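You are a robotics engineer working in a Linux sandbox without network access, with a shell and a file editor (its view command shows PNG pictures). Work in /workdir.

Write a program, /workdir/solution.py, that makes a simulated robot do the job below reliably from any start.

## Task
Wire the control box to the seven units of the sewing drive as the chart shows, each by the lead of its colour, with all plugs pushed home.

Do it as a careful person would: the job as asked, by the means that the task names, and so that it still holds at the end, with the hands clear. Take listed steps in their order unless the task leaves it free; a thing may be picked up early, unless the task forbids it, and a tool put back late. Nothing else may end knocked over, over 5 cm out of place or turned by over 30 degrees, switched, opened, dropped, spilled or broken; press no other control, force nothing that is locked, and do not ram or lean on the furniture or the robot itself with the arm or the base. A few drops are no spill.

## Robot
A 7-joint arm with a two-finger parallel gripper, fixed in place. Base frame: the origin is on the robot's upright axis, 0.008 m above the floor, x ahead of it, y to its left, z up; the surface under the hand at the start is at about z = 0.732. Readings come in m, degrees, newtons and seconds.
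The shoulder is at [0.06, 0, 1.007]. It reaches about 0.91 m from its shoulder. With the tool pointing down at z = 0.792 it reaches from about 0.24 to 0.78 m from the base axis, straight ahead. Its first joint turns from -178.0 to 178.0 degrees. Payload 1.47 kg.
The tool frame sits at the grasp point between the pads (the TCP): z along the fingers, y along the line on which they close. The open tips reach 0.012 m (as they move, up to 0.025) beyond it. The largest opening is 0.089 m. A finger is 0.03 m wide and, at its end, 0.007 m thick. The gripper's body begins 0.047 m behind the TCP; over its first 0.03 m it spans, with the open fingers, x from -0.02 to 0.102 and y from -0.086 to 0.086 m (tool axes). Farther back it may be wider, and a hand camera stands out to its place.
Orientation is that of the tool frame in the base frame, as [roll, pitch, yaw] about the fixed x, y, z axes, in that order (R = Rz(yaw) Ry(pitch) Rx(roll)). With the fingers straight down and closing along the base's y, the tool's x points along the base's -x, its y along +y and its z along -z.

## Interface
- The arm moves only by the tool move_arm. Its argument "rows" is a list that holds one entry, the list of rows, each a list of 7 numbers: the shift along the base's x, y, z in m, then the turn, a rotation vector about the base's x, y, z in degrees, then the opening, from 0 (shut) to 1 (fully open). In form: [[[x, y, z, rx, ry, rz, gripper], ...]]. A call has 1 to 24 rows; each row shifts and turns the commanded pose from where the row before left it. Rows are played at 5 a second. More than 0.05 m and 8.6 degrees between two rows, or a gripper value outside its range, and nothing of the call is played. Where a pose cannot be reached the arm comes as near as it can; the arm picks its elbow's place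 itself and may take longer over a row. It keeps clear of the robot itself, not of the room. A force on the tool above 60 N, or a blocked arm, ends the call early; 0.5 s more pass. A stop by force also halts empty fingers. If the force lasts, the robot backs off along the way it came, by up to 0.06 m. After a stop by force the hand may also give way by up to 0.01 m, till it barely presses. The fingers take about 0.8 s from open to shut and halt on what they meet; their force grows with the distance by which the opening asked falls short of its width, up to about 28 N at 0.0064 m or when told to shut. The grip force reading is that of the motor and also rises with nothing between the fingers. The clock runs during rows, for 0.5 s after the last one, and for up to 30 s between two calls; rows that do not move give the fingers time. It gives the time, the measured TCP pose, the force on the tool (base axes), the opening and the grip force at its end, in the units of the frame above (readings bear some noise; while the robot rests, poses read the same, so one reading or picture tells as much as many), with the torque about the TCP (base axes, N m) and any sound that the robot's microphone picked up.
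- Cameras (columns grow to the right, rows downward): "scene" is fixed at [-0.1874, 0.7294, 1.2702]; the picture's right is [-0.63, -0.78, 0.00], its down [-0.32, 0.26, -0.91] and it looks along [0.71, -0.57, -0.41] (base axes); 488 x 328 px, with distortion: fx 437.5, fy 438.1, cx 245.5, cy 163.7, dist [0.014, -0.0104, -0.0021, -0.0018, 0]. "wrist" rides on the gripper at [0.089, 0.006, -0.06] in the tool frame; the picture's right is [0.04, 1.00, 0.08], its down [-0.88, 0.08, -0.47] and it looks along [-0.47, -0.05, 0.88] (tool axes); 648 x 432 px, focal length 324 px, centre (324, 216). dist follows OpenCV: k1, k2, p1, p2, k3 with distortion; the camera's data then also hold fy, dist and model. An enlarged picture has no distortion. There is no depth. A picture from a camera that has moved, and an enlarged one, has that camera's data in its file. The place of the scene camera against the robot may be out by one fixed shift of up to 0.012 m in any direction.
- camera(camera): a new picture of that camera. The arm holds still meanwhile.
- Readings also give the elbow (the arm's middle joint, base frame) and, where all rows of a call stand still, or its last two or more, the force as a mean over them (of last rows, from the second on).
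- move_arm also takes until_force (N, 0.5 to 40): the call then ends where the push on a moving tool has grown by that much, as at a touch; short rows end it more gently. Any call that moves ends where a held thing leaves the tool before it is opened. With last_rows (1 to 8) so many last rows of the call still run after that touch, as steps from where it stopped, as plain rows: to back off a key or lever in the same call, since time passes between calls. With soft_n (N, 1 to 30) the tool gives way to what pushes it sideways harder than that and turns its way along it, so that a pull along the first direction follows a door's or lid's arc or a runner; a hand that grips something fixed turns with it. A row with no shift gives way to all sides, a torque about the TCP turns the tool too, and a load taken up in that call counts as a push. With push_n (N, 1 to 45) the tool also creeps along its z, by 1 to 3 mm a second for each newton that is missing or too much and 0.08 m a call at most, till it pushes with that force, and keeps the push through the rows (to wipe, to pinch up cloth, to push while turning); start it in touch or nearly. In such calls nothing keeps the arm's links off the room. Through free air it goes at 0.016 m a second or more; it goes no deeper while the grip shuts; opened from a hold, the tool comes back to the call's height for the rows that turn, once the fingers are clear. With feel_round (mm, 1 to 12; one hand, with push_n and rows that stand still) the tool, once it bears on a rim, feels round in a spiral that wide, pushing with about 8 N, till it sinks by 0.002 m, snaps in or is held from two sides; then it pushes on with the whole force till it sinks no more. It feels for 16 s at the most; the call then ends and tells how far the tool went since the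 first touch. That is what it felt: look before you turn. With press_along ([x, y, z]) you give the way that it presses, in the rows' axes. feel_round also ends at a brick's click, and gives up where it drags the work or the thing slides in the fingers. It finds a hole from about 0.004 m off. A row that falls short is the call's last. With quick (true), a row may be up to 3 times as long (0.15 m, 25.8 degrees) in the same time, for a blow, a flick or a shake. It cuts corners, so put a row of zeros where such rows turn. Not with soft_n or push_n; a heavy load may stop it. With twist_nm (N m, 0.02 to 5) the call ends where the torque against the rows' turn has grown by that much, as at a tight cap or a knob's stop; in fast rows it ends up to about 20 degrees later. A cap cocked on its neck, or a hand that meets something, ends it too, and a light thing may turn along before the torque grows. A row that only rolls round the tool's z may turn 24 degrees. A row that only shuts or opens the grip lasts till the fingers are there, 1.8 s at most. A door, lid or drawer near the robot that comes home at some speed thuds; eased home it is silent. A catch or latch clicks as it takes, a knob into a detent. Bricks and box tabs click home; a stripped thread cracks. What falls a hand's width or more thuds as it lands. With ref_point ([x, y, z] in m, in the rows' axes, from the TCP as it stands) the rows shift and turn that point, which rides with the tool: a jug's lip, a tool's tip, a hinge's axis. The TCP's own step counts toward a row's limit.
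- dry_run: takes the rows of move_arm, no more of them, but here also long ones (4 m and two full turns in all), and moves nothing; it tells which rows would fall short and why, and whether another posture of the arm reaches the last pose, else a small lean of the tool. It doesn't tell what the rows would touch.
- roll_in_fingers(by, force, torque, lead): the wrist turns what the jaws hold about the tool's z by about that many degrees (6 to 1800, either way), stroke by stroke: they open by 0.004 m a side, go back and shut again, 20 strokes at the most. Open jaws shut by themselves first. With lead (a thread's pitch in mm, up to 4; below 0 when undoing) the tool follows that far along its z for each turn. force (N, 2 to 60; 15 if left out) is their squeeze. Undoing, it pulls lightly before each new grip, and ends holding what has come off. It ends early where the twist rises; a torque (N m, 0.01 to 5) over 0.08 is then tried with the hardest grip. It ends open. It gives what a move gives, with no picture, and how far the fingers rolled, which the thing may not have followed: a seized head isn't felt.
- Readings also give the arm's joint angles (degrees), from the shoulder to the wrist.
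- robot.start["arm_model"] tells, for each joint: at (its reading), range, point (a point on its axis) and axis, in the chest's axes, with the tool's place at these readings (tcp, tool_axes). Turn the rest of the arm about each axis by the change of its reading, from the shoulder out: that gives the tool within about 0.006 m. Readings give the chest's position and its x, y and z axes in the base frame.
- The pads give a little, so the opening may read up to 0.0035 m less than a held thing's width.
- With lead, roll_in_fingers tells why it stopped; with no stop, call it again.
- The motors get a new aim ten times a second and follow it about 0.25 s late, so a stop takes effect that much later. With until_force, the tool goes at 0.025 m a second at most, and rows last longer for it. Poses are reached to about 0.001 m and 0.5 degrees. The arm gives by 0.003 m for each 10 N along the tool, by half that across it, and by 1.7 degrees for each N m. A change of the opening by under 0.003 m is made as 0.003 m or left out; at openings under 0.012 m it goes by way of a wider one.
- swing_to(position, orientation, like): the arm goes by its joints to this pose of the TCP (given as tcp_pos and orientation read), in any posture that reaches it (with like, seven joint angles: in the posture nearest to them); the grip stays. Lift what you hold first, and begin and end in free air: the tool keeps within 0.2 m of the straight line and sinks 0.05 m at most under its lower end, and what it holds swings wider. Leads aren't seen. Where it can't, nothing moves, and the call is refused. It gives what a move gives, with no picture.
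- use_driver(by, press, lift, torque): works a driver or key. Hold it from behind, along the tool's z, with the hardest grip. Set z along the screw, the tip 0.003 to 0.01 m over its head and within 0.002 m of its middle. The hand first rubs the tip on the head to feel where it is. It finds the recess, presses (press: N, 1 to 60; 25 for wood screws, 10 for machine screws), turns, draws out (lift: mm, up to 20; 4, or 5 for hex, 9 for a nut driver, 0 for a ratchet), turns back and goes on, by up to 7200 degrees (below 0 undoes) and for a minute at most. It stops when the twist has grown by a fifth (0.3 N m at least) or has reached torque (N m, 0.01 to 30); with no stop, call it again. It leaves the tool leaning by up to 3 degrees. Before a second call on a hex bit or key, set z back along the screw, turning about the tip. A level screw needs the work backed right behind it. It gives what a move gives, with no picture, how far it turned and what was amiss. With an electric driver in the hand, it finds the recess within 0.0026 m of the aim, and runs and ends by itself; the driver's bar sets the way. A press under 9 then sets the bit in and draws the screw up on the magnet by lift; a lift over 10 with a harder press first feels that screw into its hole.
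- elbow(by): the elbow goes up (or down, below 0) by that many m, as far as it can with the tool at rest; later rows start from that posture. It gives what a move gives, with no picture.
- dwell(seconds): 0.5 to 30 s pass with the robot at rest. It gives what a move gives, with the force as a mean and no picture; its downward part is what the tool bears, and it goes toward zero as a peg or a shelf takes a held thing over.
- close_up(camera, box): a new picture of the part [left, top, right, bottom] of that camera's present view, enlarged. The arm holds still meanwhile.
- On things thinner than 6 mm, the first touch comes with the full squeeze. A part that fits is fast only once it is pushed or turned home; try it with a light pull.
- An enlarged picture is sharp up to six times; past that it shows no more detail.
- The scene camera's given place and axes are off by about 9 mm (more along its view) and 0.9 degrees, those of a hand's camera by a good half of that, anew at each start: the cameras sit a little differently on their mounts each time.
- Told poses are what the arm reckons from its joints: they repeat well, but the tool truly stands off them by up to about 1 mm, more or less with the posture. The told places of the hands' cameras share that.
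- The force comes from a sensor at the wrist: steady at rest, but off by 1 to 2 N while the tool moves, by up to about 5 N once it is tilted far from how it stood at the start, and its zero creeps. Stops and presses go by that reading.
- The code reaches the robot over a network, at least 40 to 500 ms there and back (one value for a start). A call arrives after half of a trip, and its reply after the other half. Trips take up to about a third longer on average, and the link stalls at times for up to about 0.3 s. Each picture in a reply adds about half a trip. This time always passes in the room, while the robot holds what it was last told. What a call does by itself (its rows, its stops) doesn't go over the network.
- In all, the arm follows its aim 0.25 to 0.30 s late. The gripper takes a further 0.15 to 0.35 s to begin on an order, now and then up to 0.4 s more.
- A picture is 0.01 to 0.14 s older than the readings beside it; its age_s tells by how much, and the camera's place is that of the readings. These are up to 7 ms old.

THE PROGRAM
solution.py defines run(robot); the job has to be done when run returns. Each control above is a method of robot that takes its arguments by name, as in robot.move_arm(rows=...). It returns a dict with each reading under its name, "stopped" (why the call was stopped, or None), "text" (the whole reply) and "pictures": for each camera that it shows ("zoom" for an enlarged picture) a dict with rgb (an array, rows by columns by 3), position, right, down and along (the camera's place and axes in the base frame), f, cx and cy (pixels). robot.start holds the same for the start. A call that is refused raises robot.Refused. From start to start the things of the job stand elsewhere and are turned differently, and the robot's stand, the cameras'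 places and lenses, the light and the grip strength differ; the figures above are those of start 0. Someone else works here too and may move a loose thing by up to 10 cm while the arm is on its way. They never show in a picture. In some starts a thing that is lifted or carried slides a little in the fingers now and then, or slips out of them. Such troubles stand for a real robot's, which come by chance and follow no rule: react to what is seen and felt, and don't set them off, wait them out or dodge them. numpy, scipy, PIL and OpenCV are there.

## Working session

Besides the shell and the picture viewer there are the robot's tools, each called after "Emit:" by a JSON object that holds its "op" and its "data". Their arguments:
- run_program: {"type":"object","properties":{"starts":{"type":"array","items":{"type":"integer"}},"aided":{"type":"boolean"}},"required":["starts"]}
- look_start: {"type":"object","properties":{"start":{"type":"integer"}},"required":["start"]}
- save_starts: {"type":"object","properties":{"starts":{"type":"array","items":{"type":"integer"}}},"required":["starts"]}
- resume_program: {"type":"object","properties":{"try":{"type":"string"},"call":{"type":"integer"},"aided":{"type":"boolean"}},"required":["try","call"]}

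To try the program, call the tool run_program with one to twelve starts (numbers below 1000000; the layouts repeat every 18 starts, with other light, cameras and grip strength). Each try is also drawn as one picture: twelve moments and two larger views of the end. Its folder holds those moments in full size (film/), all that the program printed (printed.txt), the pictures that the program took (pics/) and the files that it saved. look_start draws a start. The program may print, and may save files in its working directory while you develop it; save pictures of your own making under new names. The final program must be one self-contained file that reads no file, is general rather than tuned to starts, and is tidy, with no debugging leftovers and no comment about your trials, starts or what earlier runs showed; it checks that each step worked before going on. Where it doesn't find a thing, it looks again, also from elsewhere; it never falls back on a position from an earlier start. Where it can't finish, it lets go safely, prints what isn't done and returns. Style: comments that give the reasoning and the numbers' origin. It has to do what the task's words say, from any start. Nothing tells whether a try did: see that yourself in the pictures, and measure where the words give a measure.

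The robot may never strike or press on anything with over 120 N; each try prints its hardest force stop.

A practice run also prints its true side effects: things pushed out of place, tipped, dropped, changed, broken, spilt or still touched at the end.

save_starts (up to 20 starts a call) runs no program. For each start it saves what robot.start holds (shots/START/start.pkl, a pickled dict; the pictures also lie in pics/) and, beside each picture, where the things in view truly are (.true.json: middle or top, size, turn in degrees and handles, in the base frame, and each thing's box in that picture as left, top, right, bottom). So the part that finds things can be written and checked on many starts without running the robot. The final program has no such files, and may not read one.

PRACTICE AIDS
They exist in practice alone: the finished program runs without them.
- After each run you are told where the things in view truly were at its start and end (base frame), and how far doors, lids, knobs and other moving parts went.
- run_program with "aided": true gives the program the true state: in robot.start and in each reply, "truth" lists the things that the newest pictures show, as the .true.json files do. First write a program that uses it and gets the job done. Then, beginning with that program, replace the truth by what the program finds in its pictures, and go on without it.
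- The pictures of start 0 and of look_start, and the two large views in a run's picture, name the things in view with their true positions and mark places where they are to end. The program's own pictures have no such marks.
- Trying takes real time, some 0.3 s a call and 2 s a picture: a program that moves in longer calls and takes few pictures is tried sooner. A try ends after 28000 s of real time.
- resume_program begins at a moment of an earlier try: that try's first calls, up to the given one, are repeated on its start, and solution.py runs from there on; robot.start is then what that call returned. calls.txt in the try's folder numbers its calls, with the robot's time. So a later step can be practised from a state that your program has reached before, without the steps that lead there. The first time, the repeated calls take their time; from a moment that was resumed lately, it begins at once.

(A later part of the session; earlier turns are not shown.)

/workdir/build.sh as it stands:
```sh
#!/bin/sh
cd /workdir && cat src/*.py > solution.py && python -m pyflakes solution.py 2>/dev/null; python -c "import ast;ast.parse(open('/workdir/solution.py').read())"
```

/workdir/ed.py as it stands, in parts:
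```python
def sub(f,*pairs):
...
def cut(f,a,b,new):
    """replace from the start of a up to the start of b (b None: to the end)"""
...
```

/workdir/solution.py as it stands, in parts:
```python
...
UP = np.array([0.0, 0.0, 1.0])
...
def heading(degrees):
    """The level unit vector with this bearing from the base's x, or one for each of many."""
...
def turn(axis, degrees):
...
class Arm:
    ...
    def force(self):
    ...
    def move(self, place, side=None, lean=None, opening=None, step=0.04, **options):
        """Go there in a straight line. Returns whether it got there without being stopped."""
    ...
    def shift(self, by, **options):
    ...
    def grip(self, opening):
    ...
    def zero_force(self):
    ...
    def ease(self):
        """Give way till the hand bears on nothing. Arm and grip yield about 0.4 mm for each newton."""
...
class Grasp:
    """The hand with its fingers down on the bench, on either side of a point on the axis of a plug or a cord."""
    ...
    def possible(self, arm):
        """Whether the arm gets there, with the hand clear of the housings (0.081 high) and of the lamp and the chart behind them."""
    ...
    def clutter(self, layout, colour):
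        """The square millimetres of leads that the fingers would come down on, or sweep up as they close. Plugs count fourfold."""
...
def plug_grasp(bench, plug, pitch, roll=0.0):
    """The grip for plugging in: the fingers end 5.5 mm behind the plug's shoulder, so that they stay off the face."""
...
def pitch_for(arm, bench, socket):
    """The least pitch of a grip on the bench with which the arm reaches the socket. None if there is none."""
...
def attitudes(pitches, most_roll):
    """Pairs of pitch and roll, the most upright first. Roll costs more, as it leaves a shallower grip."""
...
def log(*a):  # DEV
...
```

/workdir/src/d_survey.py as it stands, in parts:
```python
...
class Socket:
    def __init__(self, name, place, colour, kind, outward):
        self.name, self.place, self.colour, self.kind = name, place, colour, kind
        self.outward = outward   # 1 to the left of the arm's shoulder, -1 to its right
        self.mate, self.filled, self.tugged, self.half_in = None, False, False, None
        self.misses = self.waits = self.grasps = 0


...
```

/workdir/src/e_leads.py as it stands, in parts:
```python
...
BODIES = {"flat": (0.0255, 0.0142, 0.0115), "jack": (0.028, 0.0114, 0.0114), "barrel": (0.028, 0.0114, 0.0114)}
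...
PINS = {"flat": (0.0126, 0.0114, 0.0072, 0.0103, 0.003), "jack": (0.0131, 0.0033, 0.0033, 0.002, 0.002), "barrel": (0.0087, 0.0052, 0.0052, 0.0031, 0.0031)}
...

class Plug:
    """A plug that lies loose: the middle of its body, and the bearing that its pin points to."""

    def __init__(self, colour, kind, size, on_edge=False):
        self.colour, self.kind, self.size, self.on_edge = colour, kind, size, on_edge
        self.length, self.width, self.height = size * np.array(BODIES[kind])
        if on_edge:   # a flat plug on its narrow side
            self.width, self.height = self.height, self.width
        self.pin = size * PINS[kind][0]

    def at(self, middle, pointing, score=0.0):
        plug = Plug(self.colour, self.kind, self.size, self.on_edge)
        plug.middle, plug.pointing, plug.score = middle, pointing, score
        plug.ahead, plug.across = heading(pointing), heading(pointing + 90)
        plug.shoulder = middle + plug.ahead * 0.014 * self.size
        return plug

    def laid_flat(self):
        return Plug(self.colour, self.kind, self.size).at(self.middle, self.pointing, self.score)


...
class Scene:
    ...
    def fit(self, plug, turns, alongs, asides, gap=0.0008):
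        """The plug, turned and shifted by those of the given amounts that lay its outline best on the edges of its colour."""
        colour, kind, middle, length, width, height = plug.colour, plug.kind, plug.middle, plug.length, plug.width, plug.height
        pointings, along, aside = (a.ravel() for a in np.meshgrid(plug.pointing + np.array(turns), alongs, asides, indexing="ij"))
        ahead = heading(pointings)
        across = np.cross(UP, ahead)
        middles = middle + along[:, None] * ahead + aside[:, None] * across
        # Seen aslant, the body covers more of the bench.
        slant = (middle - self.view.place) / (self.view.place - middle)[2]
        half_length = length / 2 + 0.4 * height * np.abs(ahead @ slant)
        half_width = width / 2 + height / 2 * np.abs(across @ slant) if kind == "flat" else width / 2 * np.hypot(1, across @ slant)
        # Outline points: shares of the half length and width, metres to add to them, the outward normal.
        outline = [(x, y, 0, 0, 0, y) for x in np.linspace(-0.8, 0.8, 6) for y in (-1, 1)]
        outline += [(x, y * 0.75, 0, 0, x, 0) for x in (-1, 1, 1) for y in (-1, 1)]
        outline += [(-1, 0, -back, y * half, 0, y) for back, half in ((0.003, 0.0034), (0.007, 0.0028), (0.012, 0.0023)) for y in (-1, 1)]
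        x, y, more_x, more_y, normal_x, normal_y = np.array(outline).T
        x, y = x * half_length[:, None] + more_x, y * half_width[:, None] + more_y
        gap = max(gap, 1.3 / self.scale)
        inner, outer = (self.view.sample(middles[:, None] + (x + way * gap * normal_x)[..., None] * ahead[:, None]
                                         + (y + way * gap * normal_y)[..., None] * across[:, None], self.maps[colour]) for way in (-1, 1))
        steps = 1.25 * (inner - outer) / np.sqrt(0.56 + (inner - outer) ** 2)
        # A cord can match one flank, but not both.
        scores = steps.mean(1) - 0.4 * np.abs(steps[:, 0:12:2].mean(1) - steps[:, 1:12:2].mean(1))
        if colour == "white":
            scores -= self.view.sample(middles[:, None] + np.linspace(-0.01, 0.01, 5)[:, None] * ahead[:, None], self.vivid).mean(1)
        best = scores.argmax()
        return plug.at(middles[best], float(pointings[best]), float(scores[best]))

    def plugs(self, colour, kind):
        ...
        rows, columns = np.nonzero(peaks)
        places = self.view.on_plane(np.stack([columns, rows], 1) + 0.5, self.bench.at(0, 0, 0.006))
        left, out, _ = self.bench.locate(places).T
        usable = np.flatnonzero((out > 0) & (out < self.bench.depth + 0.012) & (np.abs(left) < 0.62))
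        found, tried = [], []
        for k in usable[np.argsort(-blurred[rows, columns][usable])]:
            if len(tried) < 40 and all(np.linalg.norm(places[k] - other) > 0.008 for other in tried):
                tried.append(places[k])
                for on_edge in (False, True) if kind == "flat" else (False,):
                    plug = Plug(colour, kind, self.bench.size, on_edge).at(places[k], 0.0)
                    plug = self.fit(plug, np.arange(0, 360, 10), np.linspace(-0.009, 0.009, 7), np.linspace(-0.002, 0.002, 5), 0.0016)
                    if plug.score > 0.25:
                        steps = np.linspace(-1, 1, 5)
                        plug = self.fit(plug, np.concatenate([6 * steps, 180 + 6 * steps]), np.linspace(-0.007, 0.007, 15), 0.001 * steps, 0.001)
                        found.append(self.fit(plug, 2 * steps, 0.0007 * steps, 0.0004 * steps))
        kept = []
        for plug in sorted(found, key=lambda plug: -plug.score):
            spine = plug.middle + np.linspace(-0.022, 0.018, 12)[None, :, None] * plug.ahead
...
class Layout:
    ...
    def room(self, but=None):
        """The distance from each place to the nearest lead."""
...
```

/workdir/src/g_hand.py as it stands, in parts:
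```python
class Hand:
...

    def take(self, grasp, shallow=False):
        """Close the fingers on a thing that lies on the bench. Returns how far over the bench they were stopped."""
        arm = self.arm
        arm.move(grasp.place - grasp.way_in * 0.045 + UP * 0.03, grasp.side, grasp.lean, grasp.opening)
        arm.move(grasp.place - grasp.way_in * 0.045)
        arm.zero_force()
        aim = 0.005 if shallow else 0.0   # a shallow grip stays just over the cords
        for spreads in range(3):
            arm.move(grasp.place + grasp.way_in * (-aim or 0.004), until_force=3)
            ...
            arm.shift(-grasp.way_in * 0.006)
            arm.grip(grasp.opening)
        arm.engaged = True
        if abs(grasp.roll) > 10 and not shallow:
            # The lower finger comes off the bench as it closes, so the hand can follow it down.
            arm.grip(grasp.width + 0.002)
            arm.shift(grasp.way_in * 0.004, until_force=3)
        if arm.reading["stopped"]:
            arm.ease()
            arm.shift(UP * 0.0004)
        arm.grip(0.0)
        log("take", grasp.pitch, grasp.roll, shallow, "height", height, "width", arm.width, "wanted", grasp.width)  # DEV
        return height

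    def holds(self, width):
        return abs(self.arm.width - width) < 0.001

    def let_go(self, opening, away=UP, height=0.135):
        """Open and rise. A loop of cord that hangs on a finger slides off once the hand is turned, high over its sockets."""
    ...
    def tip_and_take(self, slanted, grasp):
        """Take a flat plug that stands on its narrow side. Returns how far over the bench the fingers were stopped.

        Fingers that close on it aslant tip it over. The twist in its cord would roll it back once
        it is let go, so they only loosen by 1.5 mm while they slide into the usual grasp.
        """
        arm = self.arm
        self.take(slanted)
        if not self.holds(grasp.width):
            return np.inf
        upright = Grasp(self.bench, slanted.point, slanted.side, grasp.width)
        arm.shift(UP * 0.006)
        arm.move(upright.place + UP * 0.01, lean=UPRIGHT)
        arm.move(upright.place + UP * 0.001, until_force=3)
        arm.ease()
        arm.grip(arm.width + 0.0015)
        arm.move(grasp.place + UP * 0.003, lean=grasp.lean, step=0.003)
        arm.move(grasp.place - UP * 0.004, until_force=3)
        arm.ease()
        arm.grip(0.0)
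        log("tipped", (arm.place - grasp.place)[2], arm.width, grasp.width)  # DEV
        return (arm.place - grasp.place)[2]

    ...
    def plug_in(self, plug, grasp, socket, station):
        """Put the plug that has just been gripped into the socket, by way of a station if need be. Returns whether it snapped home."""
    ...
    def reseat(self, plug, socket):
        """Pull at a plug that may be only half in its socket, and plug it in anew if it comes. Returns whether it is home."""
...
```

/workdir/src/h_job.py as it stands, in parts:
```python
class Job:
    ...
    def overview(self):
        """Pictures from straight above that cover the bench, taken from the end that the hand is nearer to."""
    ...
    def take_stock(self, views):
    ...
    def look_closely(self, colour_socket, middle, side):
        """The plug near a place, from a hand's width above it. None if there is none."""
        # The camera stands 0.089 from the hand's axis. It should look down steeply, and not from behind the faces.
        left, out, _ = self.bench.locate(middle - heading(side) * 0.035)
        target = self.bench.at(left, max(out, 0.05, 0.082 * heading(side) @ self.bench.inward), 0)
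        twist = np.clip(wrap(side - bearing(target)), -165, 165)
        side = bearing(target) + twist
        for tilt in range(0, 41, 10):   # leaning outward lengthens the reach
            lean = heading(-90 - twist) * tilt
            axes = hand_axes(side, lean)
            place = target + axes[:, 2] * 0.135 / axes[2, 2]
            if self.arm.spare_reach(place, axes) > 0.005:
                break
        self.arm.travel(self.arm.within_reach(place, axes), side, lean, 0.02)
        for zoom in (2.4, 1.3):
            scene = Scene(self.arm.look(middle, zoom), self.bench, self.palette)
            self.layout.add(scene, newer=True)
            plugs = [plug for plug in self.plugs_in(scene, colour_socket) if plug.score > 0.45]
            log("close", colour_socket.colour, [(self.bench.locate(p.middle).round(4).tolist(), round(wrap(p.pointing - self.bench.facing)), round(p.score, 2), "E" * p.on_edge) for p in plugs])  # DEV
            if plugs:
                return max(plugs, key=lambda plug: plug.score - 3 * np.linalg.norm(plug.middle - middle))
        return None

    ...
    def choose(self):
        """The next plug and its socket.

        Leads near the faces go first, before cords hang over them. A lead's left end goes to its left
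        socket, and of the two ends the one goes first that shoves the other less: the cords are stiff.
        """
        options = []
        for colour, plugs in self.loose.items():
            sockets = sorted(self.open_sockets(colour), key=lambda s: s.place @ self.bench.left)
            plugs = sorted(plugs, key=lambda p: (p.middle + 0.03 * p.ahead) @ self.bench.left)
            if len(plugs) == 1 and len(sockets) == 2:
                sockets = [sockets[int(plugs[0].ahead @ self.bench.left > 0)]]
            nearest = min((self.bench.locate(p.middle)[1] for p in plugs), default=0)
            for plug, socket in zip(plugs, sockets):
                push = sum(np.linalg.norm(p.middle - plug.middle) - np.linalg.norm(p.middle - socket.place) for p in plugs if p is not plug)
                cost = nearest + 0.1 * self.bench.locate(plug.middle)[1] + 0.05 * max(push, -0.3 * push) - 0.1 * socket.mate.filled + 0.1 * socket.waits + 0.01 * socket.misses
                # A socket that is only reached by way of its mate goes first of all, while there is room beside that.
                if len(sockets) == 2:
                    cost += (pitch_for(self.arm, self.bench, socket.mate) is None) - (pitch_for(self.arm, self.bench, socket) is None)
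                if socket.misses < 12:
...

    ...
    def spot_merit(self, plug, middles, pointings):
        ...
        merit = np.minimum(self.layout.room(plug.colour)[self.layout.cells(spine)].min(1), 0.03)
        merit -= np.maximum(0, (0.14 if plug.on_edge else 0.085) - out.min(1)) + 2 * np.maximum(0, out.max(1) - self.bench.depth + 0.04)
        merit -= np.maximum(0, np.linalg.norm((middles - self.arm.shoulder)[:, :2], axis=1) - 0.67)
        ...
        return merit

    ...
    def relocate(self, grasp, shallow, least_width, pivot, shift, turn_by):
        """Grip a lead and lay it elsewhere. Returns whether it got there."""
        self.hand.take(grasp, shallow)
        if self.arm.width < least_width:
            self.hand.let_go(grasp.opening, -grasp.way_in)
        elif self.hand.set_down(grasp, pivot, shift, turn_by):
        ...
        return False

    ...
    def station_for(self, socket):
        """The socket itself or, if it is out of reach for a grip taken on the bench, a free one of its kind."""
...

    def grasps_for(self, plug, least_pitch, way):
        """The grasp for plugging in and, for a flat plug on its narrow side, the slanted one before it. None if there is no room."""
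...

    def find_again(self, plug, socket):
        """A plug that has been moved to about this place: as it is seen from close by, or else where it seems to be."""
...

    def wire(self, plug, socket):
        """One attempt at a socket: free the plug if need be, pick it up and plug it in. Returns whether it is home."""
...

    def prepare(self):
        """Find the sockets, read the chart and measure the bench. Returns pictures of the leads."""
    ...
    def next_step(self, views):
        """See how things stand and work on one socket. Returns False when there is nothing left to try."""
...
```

View /workdir/v/m.png

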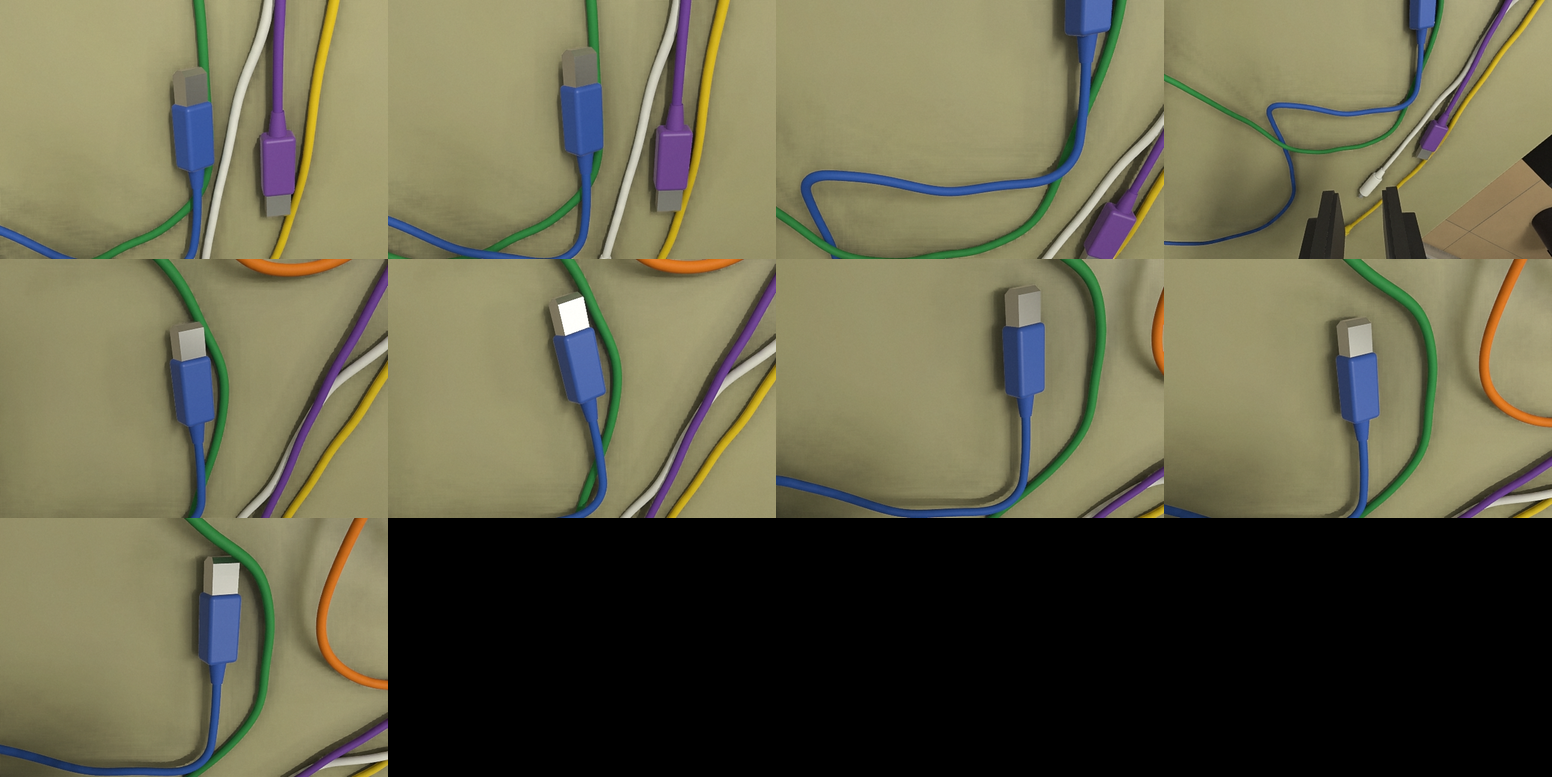

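```bash
cd /workdir && cat > /tmp/e.py <<'EOF'
from ed import *
cut('e_leads.py','class Plug:','    def laid_flat','''class Plug:
    """A plug that lies loose: the middle of its body, and the bearing that its pin points to.

    A twist in the cord can hold a flat plug rolled on to a corner or on to its narrow side.
    """

    def __init__(self, colour, kind, size, roll=0):
        self.colour, self.kind, self.size, self.roll = colour, kind, size, roll
        self.length, self.width, self.height = size * np.abs(turn((1, 0, 0), roll)) @ BODIES[kind]
        self.pin = size * PINS[kind][0]

    def at(self, middle, pointing, score=0.0):
        plug = Plug(self.colour, self.kind, self.size, self.roll)
        plug.middle, plug.pointing, plug.score = middle, pointing, score
        plug.ahead, plug.across = heading(pointing), heading(pointing + 90)
        plug.shoulder = middle + plug.ahead * 0.014 * self.size
        return plug

''')
sub('e_leads.py',('''        half_width = width / 2 + height / 2 * np.abs(across @ slant) if kind == "flat" else width / 2 * np.hypot(1, across @ slant)''',
'''        square = kind == "flat" and plug.roll % 90 == 0
        half_width = width / 2 + height / 2 * np.abs(across @ slant) if square else width / 2 * np.hypot(1, across @ slant)'''),
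('''                for on_edge in (False, True) if kind == "flat" else (False,):
                    plug = Plug(colour, kind, self.bench.size, on_edge).at(places[k], 0.0)''',
'''                for roll in (0, 20, 90) if kind == "flat" else (0,):
                    plug = Plug(colour, kind, self.bench.size, roll).at(places[k], 0.0)'''))
cut('g_hand.py','    def take(','    def holds(','''    def take(self, grasp, leeway=0.0025, shallow=False):
        """Close the fingers on a thing that lies on the bench, if they get down to within `leeway`. Returns whether they did."""
        arm = self.arm
        arm.move(grasp.place - grasp.way_in * 0.045 + UP * 0.03, grasp.side, grasp.lean, grasp.opening)
        arm.move(grasp.place - grasp.way_in * 0.045)
        arm.zero_force()
        arm.engaged = True
        aim = 0.005 if shallow else 0.0   # a shallow grip stays just over the cords
        for spreads in range(3):
            arm.move(grasp.place + grasp.way_in * (-aim or 0.004), until_force=3)
            height = (arm.place - grasp.place)[2]
            if not aim + 0.0022 < height < 0.009 or spreads == 2:
                break
            # A finger stands on another lead: draw that aside by opening, and come down anew.
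            log("spread", height)  # DEV
            arm.shift(UP * (arm.force[2] - 2.5) * 0.0003)
            arm.grip(grasp.opening + 0.026 - 0.001 * min(abs(grasp.roll), 16))
            arm.shift(-grasp.way_in * 0.006)
            arm.grip(grasp.opening)
        if height > leeway:
            log("take", grasp.pitch, grasp.roll, shallow, "height", height, "width", 0, "wanted", grasp.width)  # DEV
            return False
        if abs(grasp.roll) > 10 and not shallow:
            # The lower finger comes off the bench as it closes, so the hand can follow it down.
            arm.grip(grasp.width + 0.002)
            arm.shift(grasp.way_in * 0.004, until_force=3)
        if arm.reading["stopped"]:
            arm.ease()
            arm.shift(UP * 0.0004)
        arm.grip(0.0)
        log("take", grasp.pitch, grasp.roll, shallow, "height", height, "width", arm.width, "wanted", grasp.width)  # DEV
        return True

''')
sub('g_hand.py',('''"""Take a flat plug that stands on its narrow side. Returns how far over the bench the fingers were stopped.''','''"""Take a flat plug that does not lie flat. Returns whether the fingers got down to the bench.'''),
('''        self.take(slanted)
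        if not self.holds(grasp.width):
            return np.inf
''','''        down = self.take(slanted)
        if not (down and -0.001 < arm.width - grasp.width < 0.0015):
            return down
'''),
('''        arm.ease()
        arm.grip(0.0)
        log("tipped", (arm.place - grasp.place)[2], arm.width, grasp.width)  # DEV
        return (arm.place - grasp.place)[2]
''','''        arm.ease()
        arm.grip(0.0)
        log("tipped", (arm.place - grasp.place)[2], arm.width, grasp.width)  # DEV
        return (arm.place - grasp.place)[2] < 0.0025
'''))
sub('h_job.py',('"E" * p.on_edge','p.roll'),('(0.14 if plug.on_edge else 0.085)','(0.12 if plug.roll else 0.085)'),
('''        self.hand.take(grasp, shallow)
        if self.arm.width < least_width:
''','''        if not self.hand.take(grasp, 0.6 * grasp.width, shallow) or self.arm.width < least_width:
'''))
cut('h_job.py','    def grasps_for(','    def find_again(','''    def grasps_for(self, plug, socket, least_pitch):
        """The grasp for plugging in and, for a flat plug that may not lie flat, a slanted one before it. None if there is no room."""
        options = (plug_grasp(self.bench, plug.laid_flat(), pitch, roll)
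                   for pitch, roll in attitudes({least_pitch, max(least_pitch, 17)}, 0 if plug.kind == "flat" else 16))
        grasp = next((g for g in options if g.possible(self.arm)), None)
        rolled = plug.kind == "flat" and bool(plug.roll or socket.wrong_grips % 3)
        log("plan", least_pitch, rolled, grasp and (grasp.pitch, grasp.roll, grasp.clutter(self.layout, plug.colour)), self.covered(plug))  # DEV
        # A cord along a whole finger makes about 130 square millimetres. Mostly it rolls aside, or can be drawn aside.
        if grasp is None or grasp.clutter(self.layout, plug.colour) > (60 if rolled else 200) + 20 * socket.misses:
            return None
        if not rolled:
            return None, grasp
        options = (Grasp(self.bench, plug.middle, plug.pointing, 0.016, 0, roll * (-1) ** socket.wrong_grips) for roll in (28, -28))
        slanted = next((g for g in options if g.possible(self.arm) and g.clutter(self.layout, plug.colour) < 60 + 20 * socket.misses), None)
        return slanted and (slanted, grasp)

''')
cut('h_job.py','    def wire(','    def prepare(','''    def make_room(self, plug, socket, cord_first):
        """Bring a plug into the open. Returns it where it should lie now, or None if neither it nor its cord can be had."""
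        for way in (self.move_by_body, self.move_by_cord)[::-1 if cord_first else 1]:
            moved = way(plug, socket)
            if moved:
                return plug.at(*moved)
        return None

    def wire(self, plug, socket):
        """One attempt at a socket: free the plug if need be, pick it up and plug it in. Returns whether it is home."""
        station = self.station_for(socket)
        if station is None:
            return False
        seen, fumbles = self.look_closely(socket, plug.middle, plug.pointing), 0
        for attempt in range(socket.misses, socket.misses + 6):
            if seen is None and plug.score > 0:
                self.mistaken.append(plug)
                return False
            plug = seen or plug
            grasps = seen and self.grasps_for(plug, socket, pitch_for(self.arm, self.bench, station))
            covered = self.covered(plug) >= 12 + 6 * attempt
            if grasps and fumbles < 2 and not covered:
                slanted, grasp = grasps
                down = self.hand.tip_and_take(slanted, grasp) if slanted else self.hand.take(grasp)
                if down and self.hand.holds(grasp.width):
                    return self.hand.plug_in(plug.laid_flat(), grasp, socket, station)
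                self.hand.let_go(grasp.opening + 0.003, -grasp.way_in)
                # A wrong grip is worth a second try on the spot; a place where the fingers do not get down is not.
                socket.wrong_grips, fumbles = socket.wrong_grips + down, fumbles + 2 - down
            else:
                # What lies under other leads is drawn out by its cord. Every third time the other way goes first.
                plug, fumbles = self.make_room(plug, socket, covered != (attempt % 3 == 2)), 0
            seen, plug = self.find_again(plug, socket) if plug else (None, None)
            if plug is None:
                break
        return False

''')
sub('h_job.py',('''        options = []
        for along in (0, 0.008, 0.014, 0.02, -0.008, -0.016):
''','''        options = []
        for along in (0, 0.008, 0.014, 0.02, -0.008, -0.016) if plug.score else ():
'''))
sub('d_survey.py',("self.misses = self.waits = self.grasps = 0","self.misses = self.waits = self.wrong_grips = 0"))
sub('g_hand.py',("        return (arm.place - grasp.place)[2] < 0.0025\n","        return bool((arm.place - grasp.place)[2] < 0.0025)\n"))
EOF
python3 -c "import sys;sys.path.insert(0,'.');exec(open('/tmp/e.py').read())" && grep -n on_edge src/*.py; ./build.sh && python3 t30.py 2>&1 | grep '^stock\|Error\|File' | cut -c1-250; cat resume_tail.py >> solution.py; cat > resume_body.py <<'EOF'
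job.next_step(job.overview())
for name in ('port 1',):
    s=next(s for s in job.sockets if s.name==name)
    job.take_stock(job.overview())
    if s.filled:
        p=Plug(s.colour,s.kind,bench.size).at(s.place-bench.inward*0.014*bench.size,bench.facing)
        log('reseat ->',job.hand.reseat(p,s))
job.take_stock(job.overview())
EOF
grep -v '^seated\|^truth\|^stock' runs/023_start15/log.txt | awk '/^RESEAT/,0' | cut -c1-200 | sed -n '1,8p;36,62p'; grep '^profile' runs/023_start15/log.txt | tail -1 | cut -c330-
```

```text
stock {'blue': [(0.398, 0.158, 83, 0.99), (-0.061, 0.057, -120, 0.89)], 'green': [(0.168, 0.012, 79, 0.96), (-0.343, 0.057, -93, 0.94)], 'yellow': [(-0.172, 0.227, -104, 0.94), (0.334, 0.278, 95, 0.8)], 'red': [(-0.281, 0.135, -96, 0.96), (0.225, 0.0
stock time 2.444277005
stock {'blue': [(0.331, 0.2, 108, 0.97)], 'green': [(0.096, 0.054, 75, 0.81)], 'yellow': [(-0.171, 0.227, -104, 0.94), (0.335, 0.277, 95, 0.83)], 'white': [(-0.302, 0.27, -105, 1.07), (0.191, 0.318, 97, 1.06)], 'purple': [(0.229, 0.189, 80, 0.97), (-
stock time 2.0234445690000005
stock {'blue': [(-0.109, 0.159, -67, 0.99), (0.381, 0.103, 56, 0.98)], 'yellow': [(0.313, 0.244, 88, 0.81), (-0.177, 0.306, -116, 0.72)], 'red': [(-0.326, 0.149, -80, 0.97), (0.171, 0.061, 77, 0.96)], 'white': [(0.156, 0.287, 114, 1.11), (-0.347, 0.2
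stock time 2.6122449670000005
stock {'blue': [(0.317, 0.094, 64, 0.98), (-0.165, 0.192, -93, 0.94)], 'green': [(0.223, 0.095, 103, 0.91), (-0.246, 0.075, -61, 0.82)], 'yellow': [(-0.12, 0.228, -90, 0.93), (0.391, 0.235, 92, 0.76)], 'white': [(0.139, 0.304, 70, 1.05), (-0.345, 0.2
stock time 2.794664102999999
RESEAT 0.0112 [-0.08, -0.14, 0.16]
    mv 1112.6 [0.5433, -0.1495, 0.8088] [-179.8, -7.4, 1.9] F [-4.5, 1.0, 0.9] M [0.06, 0.0, 0.06] w 0.0112 [2, 18, -19, 126, 16, 31, -32] {'until_force': 20} stopped in row 1: the force on the tool c
    mv 1114.7 [0.5435, -0.1494, 0.809] [-179.8, -7.0, 1.9] F [1.2, -0.8, -3.0] M [0.03, 0.07, -0.01] w 0.0112 [2, 18, -19, 126, 16, 32, -32]   {'stops so far': '1, the hardest at 60 N'}
    mv 1115.9 [0.5435, -0.1494, 0.8091] [-179.8, -7.0, 1.8] F [-2.5, -1.2, -1.0] M [0.03, 0.1, 0.0] w 0.0112 [2, 18, -19, 126, 16, 32, -31]   {'stops so far': '1, the hardest at 60 N'}
    mv 1117.1 [0.5435, -0.1494, 0.809] [-179.8, -7.0, 1.9] F [-0.3, -0.8, -1.8] M [0.04, 0.09, 0.01] w 0.0112 [2, 18, -19, 126, 16, 32, -32]   {'stops so far': '1, the hardest at 60 N'}
REAR PUSH
    mv 1119.6 [0.5433, -0.1495, 0.8088] [-179.8, -7.0, 1.9] F [-0.1, -0.4, -1.1] M [0.06, -0.05, 0.01] w 0.02 [2, 18, -19, 126, 16, 32, -32]   {'stops so far': '1, the hardest at 60 N'}
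    mv 1121.4 [0.5161, -0.1499, 0.8092] [-179.8, -7.0, 1.9] F [0.0, -0.4, -1.3] M [0.05, -0.03, 0.01] w 0.02 [2, 14, -20, 132, 15, 30, -32]   {'stops so far': '1, the hardest at 60 N'}
    mv 1154.8 [0.5269, -0.1497, 0.8108] [-179.3, -3.5, 1.2] F [-36.5, -2.6, 0.9] M [-0.01, 0.73, 0.07] w 0.0075 [2, 17, -20, 126, 13, 36, -29]   {'stops so far': '1, the hardest at 60 N'}
    mv 1156.0 [0.5269, -0.1498, 0.8108] [-179.3, -3.5, 1.2] F [-37.9, -2.5, 2.8] M [0.0, 0.68, 0.08] w 0.0075 [2, 17, -20, 126, 13, 36, -29]   {'stops so far': '1, the hardest at 60 N'}
    mv 1157.2 [0.527, -0.1498, 0.8109] [-179.2, -3.4, 1.2] F [-37.9, -2.4, 2.9] M [0.0, 0.65, 0.06] w 0.0075 [2, 17, -20, 126, 13, 36, -29]   {'stops so far': '1, the hardest at 60 N'}
    mv 1158.5 [0.5271, -0.1498, 0.8109] [-179.1, -3.2, 1.1] F [-36.6, -2.8, 1.3] M [0.0, 0.63, 0.05] w 0.0075 [2, 17, -20, 126, 13, 36, -29]   {'stops so far': '1, the hardest at 60 N'}
    mv 1159.7 [0.5271, -0.1497, 0.811] [-179.1, -3.0, 1.1] F [-36.6, -2.7, 1.5] M [0.0, 0.65, 0.03] w 0.0075 [2, 17, -20, 125, 13, 37, -29]   {'stops so far': '1, the hardest at 60 N'}
    mv 1161.0 [0.5272, -0.1498, 0.811] [-179.0, -2.9, 1.1] F [-38.3, -2.1, 3.5] M [0.01, 0.64, 0.03] w 0.0075 [2, 17, -20, 125, 13, 37, -29]   {'stops so far': '1, the hardest at 60 N'}
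    mv 1162.2 [0.5273, -0.1498, 0.8111] [-179.0, -2.7, 1.0] F [-37.2, -2.4, 2.3] M [0.02, 0.66, 0.02] w 0.0075 [2, 17, -20, 125, 13, 37, -29]   {'stops so far': '1, the hardest at 60 N'}
    mv 1163.5 [0.5274, -0.1498, 0.8111] [-178.9, -2.5, 1.0] F [-38.2, -2.9, 3.5] M [0.0, 0.66, 0.04] w 0.0075 [2, 17, -20, 125, 13, 38, -29]   {'stops so far': '1, the hardest at 60 N'}
    mv 1165.3 [0.5275, -0.1498, 0.8112] [-178.9, -2.1, 0.9] F [-2.9, -0.3, 0.4] M [0.1, 0.03, 0.02] w 0.0075 [2, 17, -20, 125, 12, 38, -28]  stopped in row 2: the arm was blocked; the command {'stops 
    mv 1166.5 [0.5275, -0.1498, 0.8112] [-178.9, -2.0, 0.9] F [-6.6, -0.3, 1.0] M [0.08, 0.0, 0.03] w 0.0075 [2, 18, -20, 124, 12, 38, -28]   {'stops so far': '2, the hardest at 60 N'}
    mv 1167.8 [0.5276, -0.1497, 0.8113] [-178.9, -1.8, 0.8] F [-7.0, -0.8, -0.1] M [0.05, 0.06, 0.0] w 0.0075 [2, 18, -20, 124, 12, 38, -28]   {'stops so far': '2, the hardest at 60 N'}
    mv 1169.1 [0.5277, -0.1502, 0.8113] [-178.8, -1.7, 0.8] F [-10.1, -0.3, 1.3] M [0.07, 0.06, 0.04] w 0.0075 [2, 18, -20, 124, 12, 39, -28]   {'stops so far': '2, the hardest at 60 N'}
    mv 1170.3 [0.5278, -0.1502, 0.8114] [-178.8, -1.4, 0.8] F [-13.8, -0.1, 1.9] M [0.08, 0.13, 0.06] w 0.0075 [2, 18, -20, 124, 12, 39, -28]   {'stops so far': '2, the hardest at 60 N'}
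    mv 1171.6 [0.5279, -0.1502, 0.8114] [-178.7, -1.3, 0.8] F [-15.4, -0.6, 2.6] M [0.08, 0.17, 0.06] w 0.0075 [2, 18, -20, 124, 12, 40, -28]   {'stops so far': '2, the hardest at 60 N'}
    mv 1172.8 [0.528, -0.1502, 0.8115] [-178.7, -0.9, 0.7] F [-17.7, -1.0, 0.7] M [0.07, 0.25, 0.05] w 0.0075 [2, 18, -20, 123, 12, 40, -28]   {'stops so far': '2, the hardest at 60 N'}
    mv 1174.1 [0.5281, -0.1502, 0.8116] [-178.7, -0.7, 0.7] F [-19.4, -1.4, 1.3] M [0.05, 0.3, 0.05] w 0.0075 [2, 18, -20, 123, 12, 40, -28]   {'stops so far': '2, the hardest at 60 N'}
    mv 1175.3 [0.5282, -0.1502, 0.8116] [-178.7, -0.5, 0.6] F [-21.6, -0.7, 0.7] M [0.05, 0.35, 0.05] w 0.0075 [2, 18, -20, 123, 12, 41, -28]   {'stops so far': '2, the hardest at 60 N'}
    mv 1176.6 [0.5282, -0.1502, 0.8117] [-178.6, -0.3, 0.6] F [-24.6, 0.1, 2.1] M [0.07, 0.41, 0.06] w 0.0075 [2, 18, -20, 122, 12, 41, -28]   {'stops so far': '2, the hardest at 60 N'}
    mv 1177.8 [0.5284, -0.15, 0.8117] [-178.6, -0.1, 0.6] F [-26.8, -1.1, 1.6] M [0.05, 0.45, 0.06] w 0.0075 [2, 19, -21, 122, 12, 41, -27]   {'stops so far': '2, the hardest at 60 N'}
    mv 1179.1 [0.5285, -0.15, 0.8118] [-178.6, 0.2, 0.5] F [-28.3, -0.7, 0.8] M [0.03, 0.49, 0.06] w 0.0075 [2, 19, -21, 122, 12, 42, -27]   {'stops so far': '2, the hardest at 60 N'}
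    mv 1180.3 [0.5286, -0.15, 0.8119] [-178.5, 0.4, 0.4] F [-31.5, -1.7, 2.3] M [0.05, 0.56, 0.08] w 0.0075 [2, 19, -21, 122, 12, 42, -27]   {'stops so far': '2, the hardest at 60 N'}
    mv 1181.5 [0.5288, -0.15, 0.8119] [-178.5, 0.7, 0.4] F [-33.9, -0.9, 1.8] M [0.05, 0.61, 0.06] w 0.0075 [2, 19, -21, 121, 12, 42, -27]   {'stops so far': '2, the hardest at 60 N'}
    mv 1182.8 [0.5289, -0.15, 0.812] [-178.5, 0.9, 0.3] F [-36.2, -1.9, 1.4] M [0.03, 0.69, 0.08] w 0.0075 [2, 19, -21, 121, 12, 43, -27]   {'stops so far': '2, the hardest at 60 N'}
    mv 1184.1 [0.5289, -0.15, 0.812] [-178.5, 1.1, 0.3] F [-37.7, -1.4, 3.6] M [0.02, 0.7, 0.07] w 0.0075 [2, 19, -21, 121, 12, 43, -27]   {'stops so far': '2, the hardest at 60 N'}
    mv 1185.3 [0.5289, -0.15, 0.8121] [-178.5, 1.2, 0.2] F [-37.5, -2.4, 2.5] M [0.01, 0.69, 0.06] w 0.0072 [2, 20, -21, 121, 11, 43, -26]   {'stops so far': '2, the hardest at 60 N'}
    mv 1186.5 [0.529, -0.1501, 0.8121] [-178.4, 1.4, 0.2] F [-38.6, -2.0, 4.6] M [0.01, 0.72, 0.05] w 0.0075 [2, 20, -21, 120, 11, 44, -26]   {'stops so far': '2, the hardest at 60 N'}
    mv 1187.8 [0.5291, -0.1501, 0.8122] [-178.4, 1.6, 0.1] F [-38.4, -2.8, 3.9] M [0.0, 0.71, 0.05] w 0.0075 [2, 20, -21, 120, 11, 44, -26]   {'stops so far': '2, the hardest at 60 N'}
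(0,2) -3.3:7(-0,1) -3.3:10(0,2) -3.4:14(1,3) -3.5:15(0,4) -3.6:18(-0,2) -3.7:19(-0,2) -3.8:21(0,2) -3.8:24(1,3) -4.0:27(0,3) -4.1:28(1,2) -4.2:31(-0,3) -4.4:34(1,3) -4.5:36(-0,2) -4.5:38(0,5) -4.5:37(-1,4) -4.6:38(-0,6) -4.7:38(-1,5) -4.7:38(-1,5) -4.8:39(-1,6) -4.9:39(-1,6) [-0.5, -4.9, 3.5]
```

Emit:
{"op": "resume_program", "data": {"try": "022_start15", "call": 491, "aided": true}}

```text
start 15: the program ran to its end; ended at 1155 s after 182 calls; force stops 0; side effects: none; picture: runs/024_start15/film.png
truly, at the start (base frame, m): blue lead middle [0.38, 0.238, 0.749]; blue plug middle [0.365, 0.495, 0.752], turned 3.0 degrees; blue plug middle [0.39, -0.018, 0.752], turned -177.0 degrees; green lead middle [0.449, 0.135, 0.749]; green plug middle [0.399, 0.387, 0.752], turned 11.0 degrees; green plug middle [0.497, -0.118, 0.752], turned -168.0 degrees; yellow lead middle [0.321, 0.156, 0.75]; yellow plug middle [0.319, 0.41, 0.752], turned -8.0 degrees; yellow plug middle [0.321, -0.098, 0.752], turned 171.0 degrees; red lead middle [0.432, 0.079, 0.75]; red plug middle [0.463, 0.333, 0.752], turned -5.0 degrees; red plug middle [0.399, -0.174, 0.752], turned 172.0 degrees; white lead middle [0.333, 0.068, 0.751]; white plug middle [0.349, 0.321, 0.752], turned 5.0 degrees; white plug middle [0.28, -0.18, 0.752], turned 161.0 degrees; orange lead middle [0.529, 0.214, 0.749]
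truly, at the end (base frame, m): blue lead middle [0.448, 0.357, 0.768]; blue plug middle [0.536, 0.491, 0.789], turned -89.0 degrees; blue plug middle [0.546, 0.217, 0.789], turned -87.0 degrees; green lead middle [0.428, 0.24, 0.76]; green plug middle [0.543, 0.301, 0.789], turned -89.0 degrees; green plug middle [0.546, 0.183, 0.789], turned -88.0 degrees; yellow lead middle [0.321, 0.156, 0.75]; yellow plug middle [0.316, 0.411, 0.752], turned -8.0 degrees; yellow plug middle [0.318, -0.097, 0.752], turned 172.0 degrees; red lead middle [0.434, -0.02, 0.767]; red plug middle [0.547, 0.116, 0.789], turned -85.0 degrees; red plug middle [0.556, -0.149, 0.788], turned -86.0 degrees; white lead middle [0.33, 0.068, 0.751]; white plug middle [0.336, 0.321, 0.752], turned 9.0 degrees; white plug middle [0.28, -0.18, 0.752], turned 162.0 degrees; orange lead middle [0.438, 0.035, 0.768]
```

```bash
cd /workdir && ./build.sh && wc -l src/*.py && grep -v '^    \|^stock\|^seated\|^truth\|^profile' runs/024_start15/log.txt | cut -c1-220 | tail -80
```

```text
    91 src/a_head.py
   194 src/b_arm.py
   121 src/c_marks.py
   259 src/d_survey.py
   229 src/e_leads.py
    80 src/f_grasp.py
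    88 src/f_hold.py
   297 src/g_hand.py
   386 src/h_job.py
    16 src/z_dev.py
  1761 total
UNSEATED port 5
===== 886.7 port 1 blue
close blue [([0.1304, 0.1971, 0.006], -73, 0.92, 20)]
plan 7 True (7, 0, 149) 0
by body 129.0 109 0.008 [0.1201, 0.1626, 0.006] 0.0 0.0268
take 0 0 True height 0.0049 width 0.0179 wanted 0.0169
close blue []
close blue []
close blue [([0.0845, 0.1704, 0.006], -83, 1.0, 0)]
plan 7 False (7, 0, 97) 0
take 7 0 False height 0.0014 width 0.0148 wanted 0.0139
plug in port 1 blue [0.0204, -0.0, 0.0252] 7 0.0
held blue [-0.16, -0.33, -0.5] 12.5 0.6872
RESULT port 1 blue True
RESEAT 0.0144 [-0.36, 0.39, 0.19]
REAR PUSH
regrip 0.0085 [0.02, 0.11, -0.04]
reseat -> True
```

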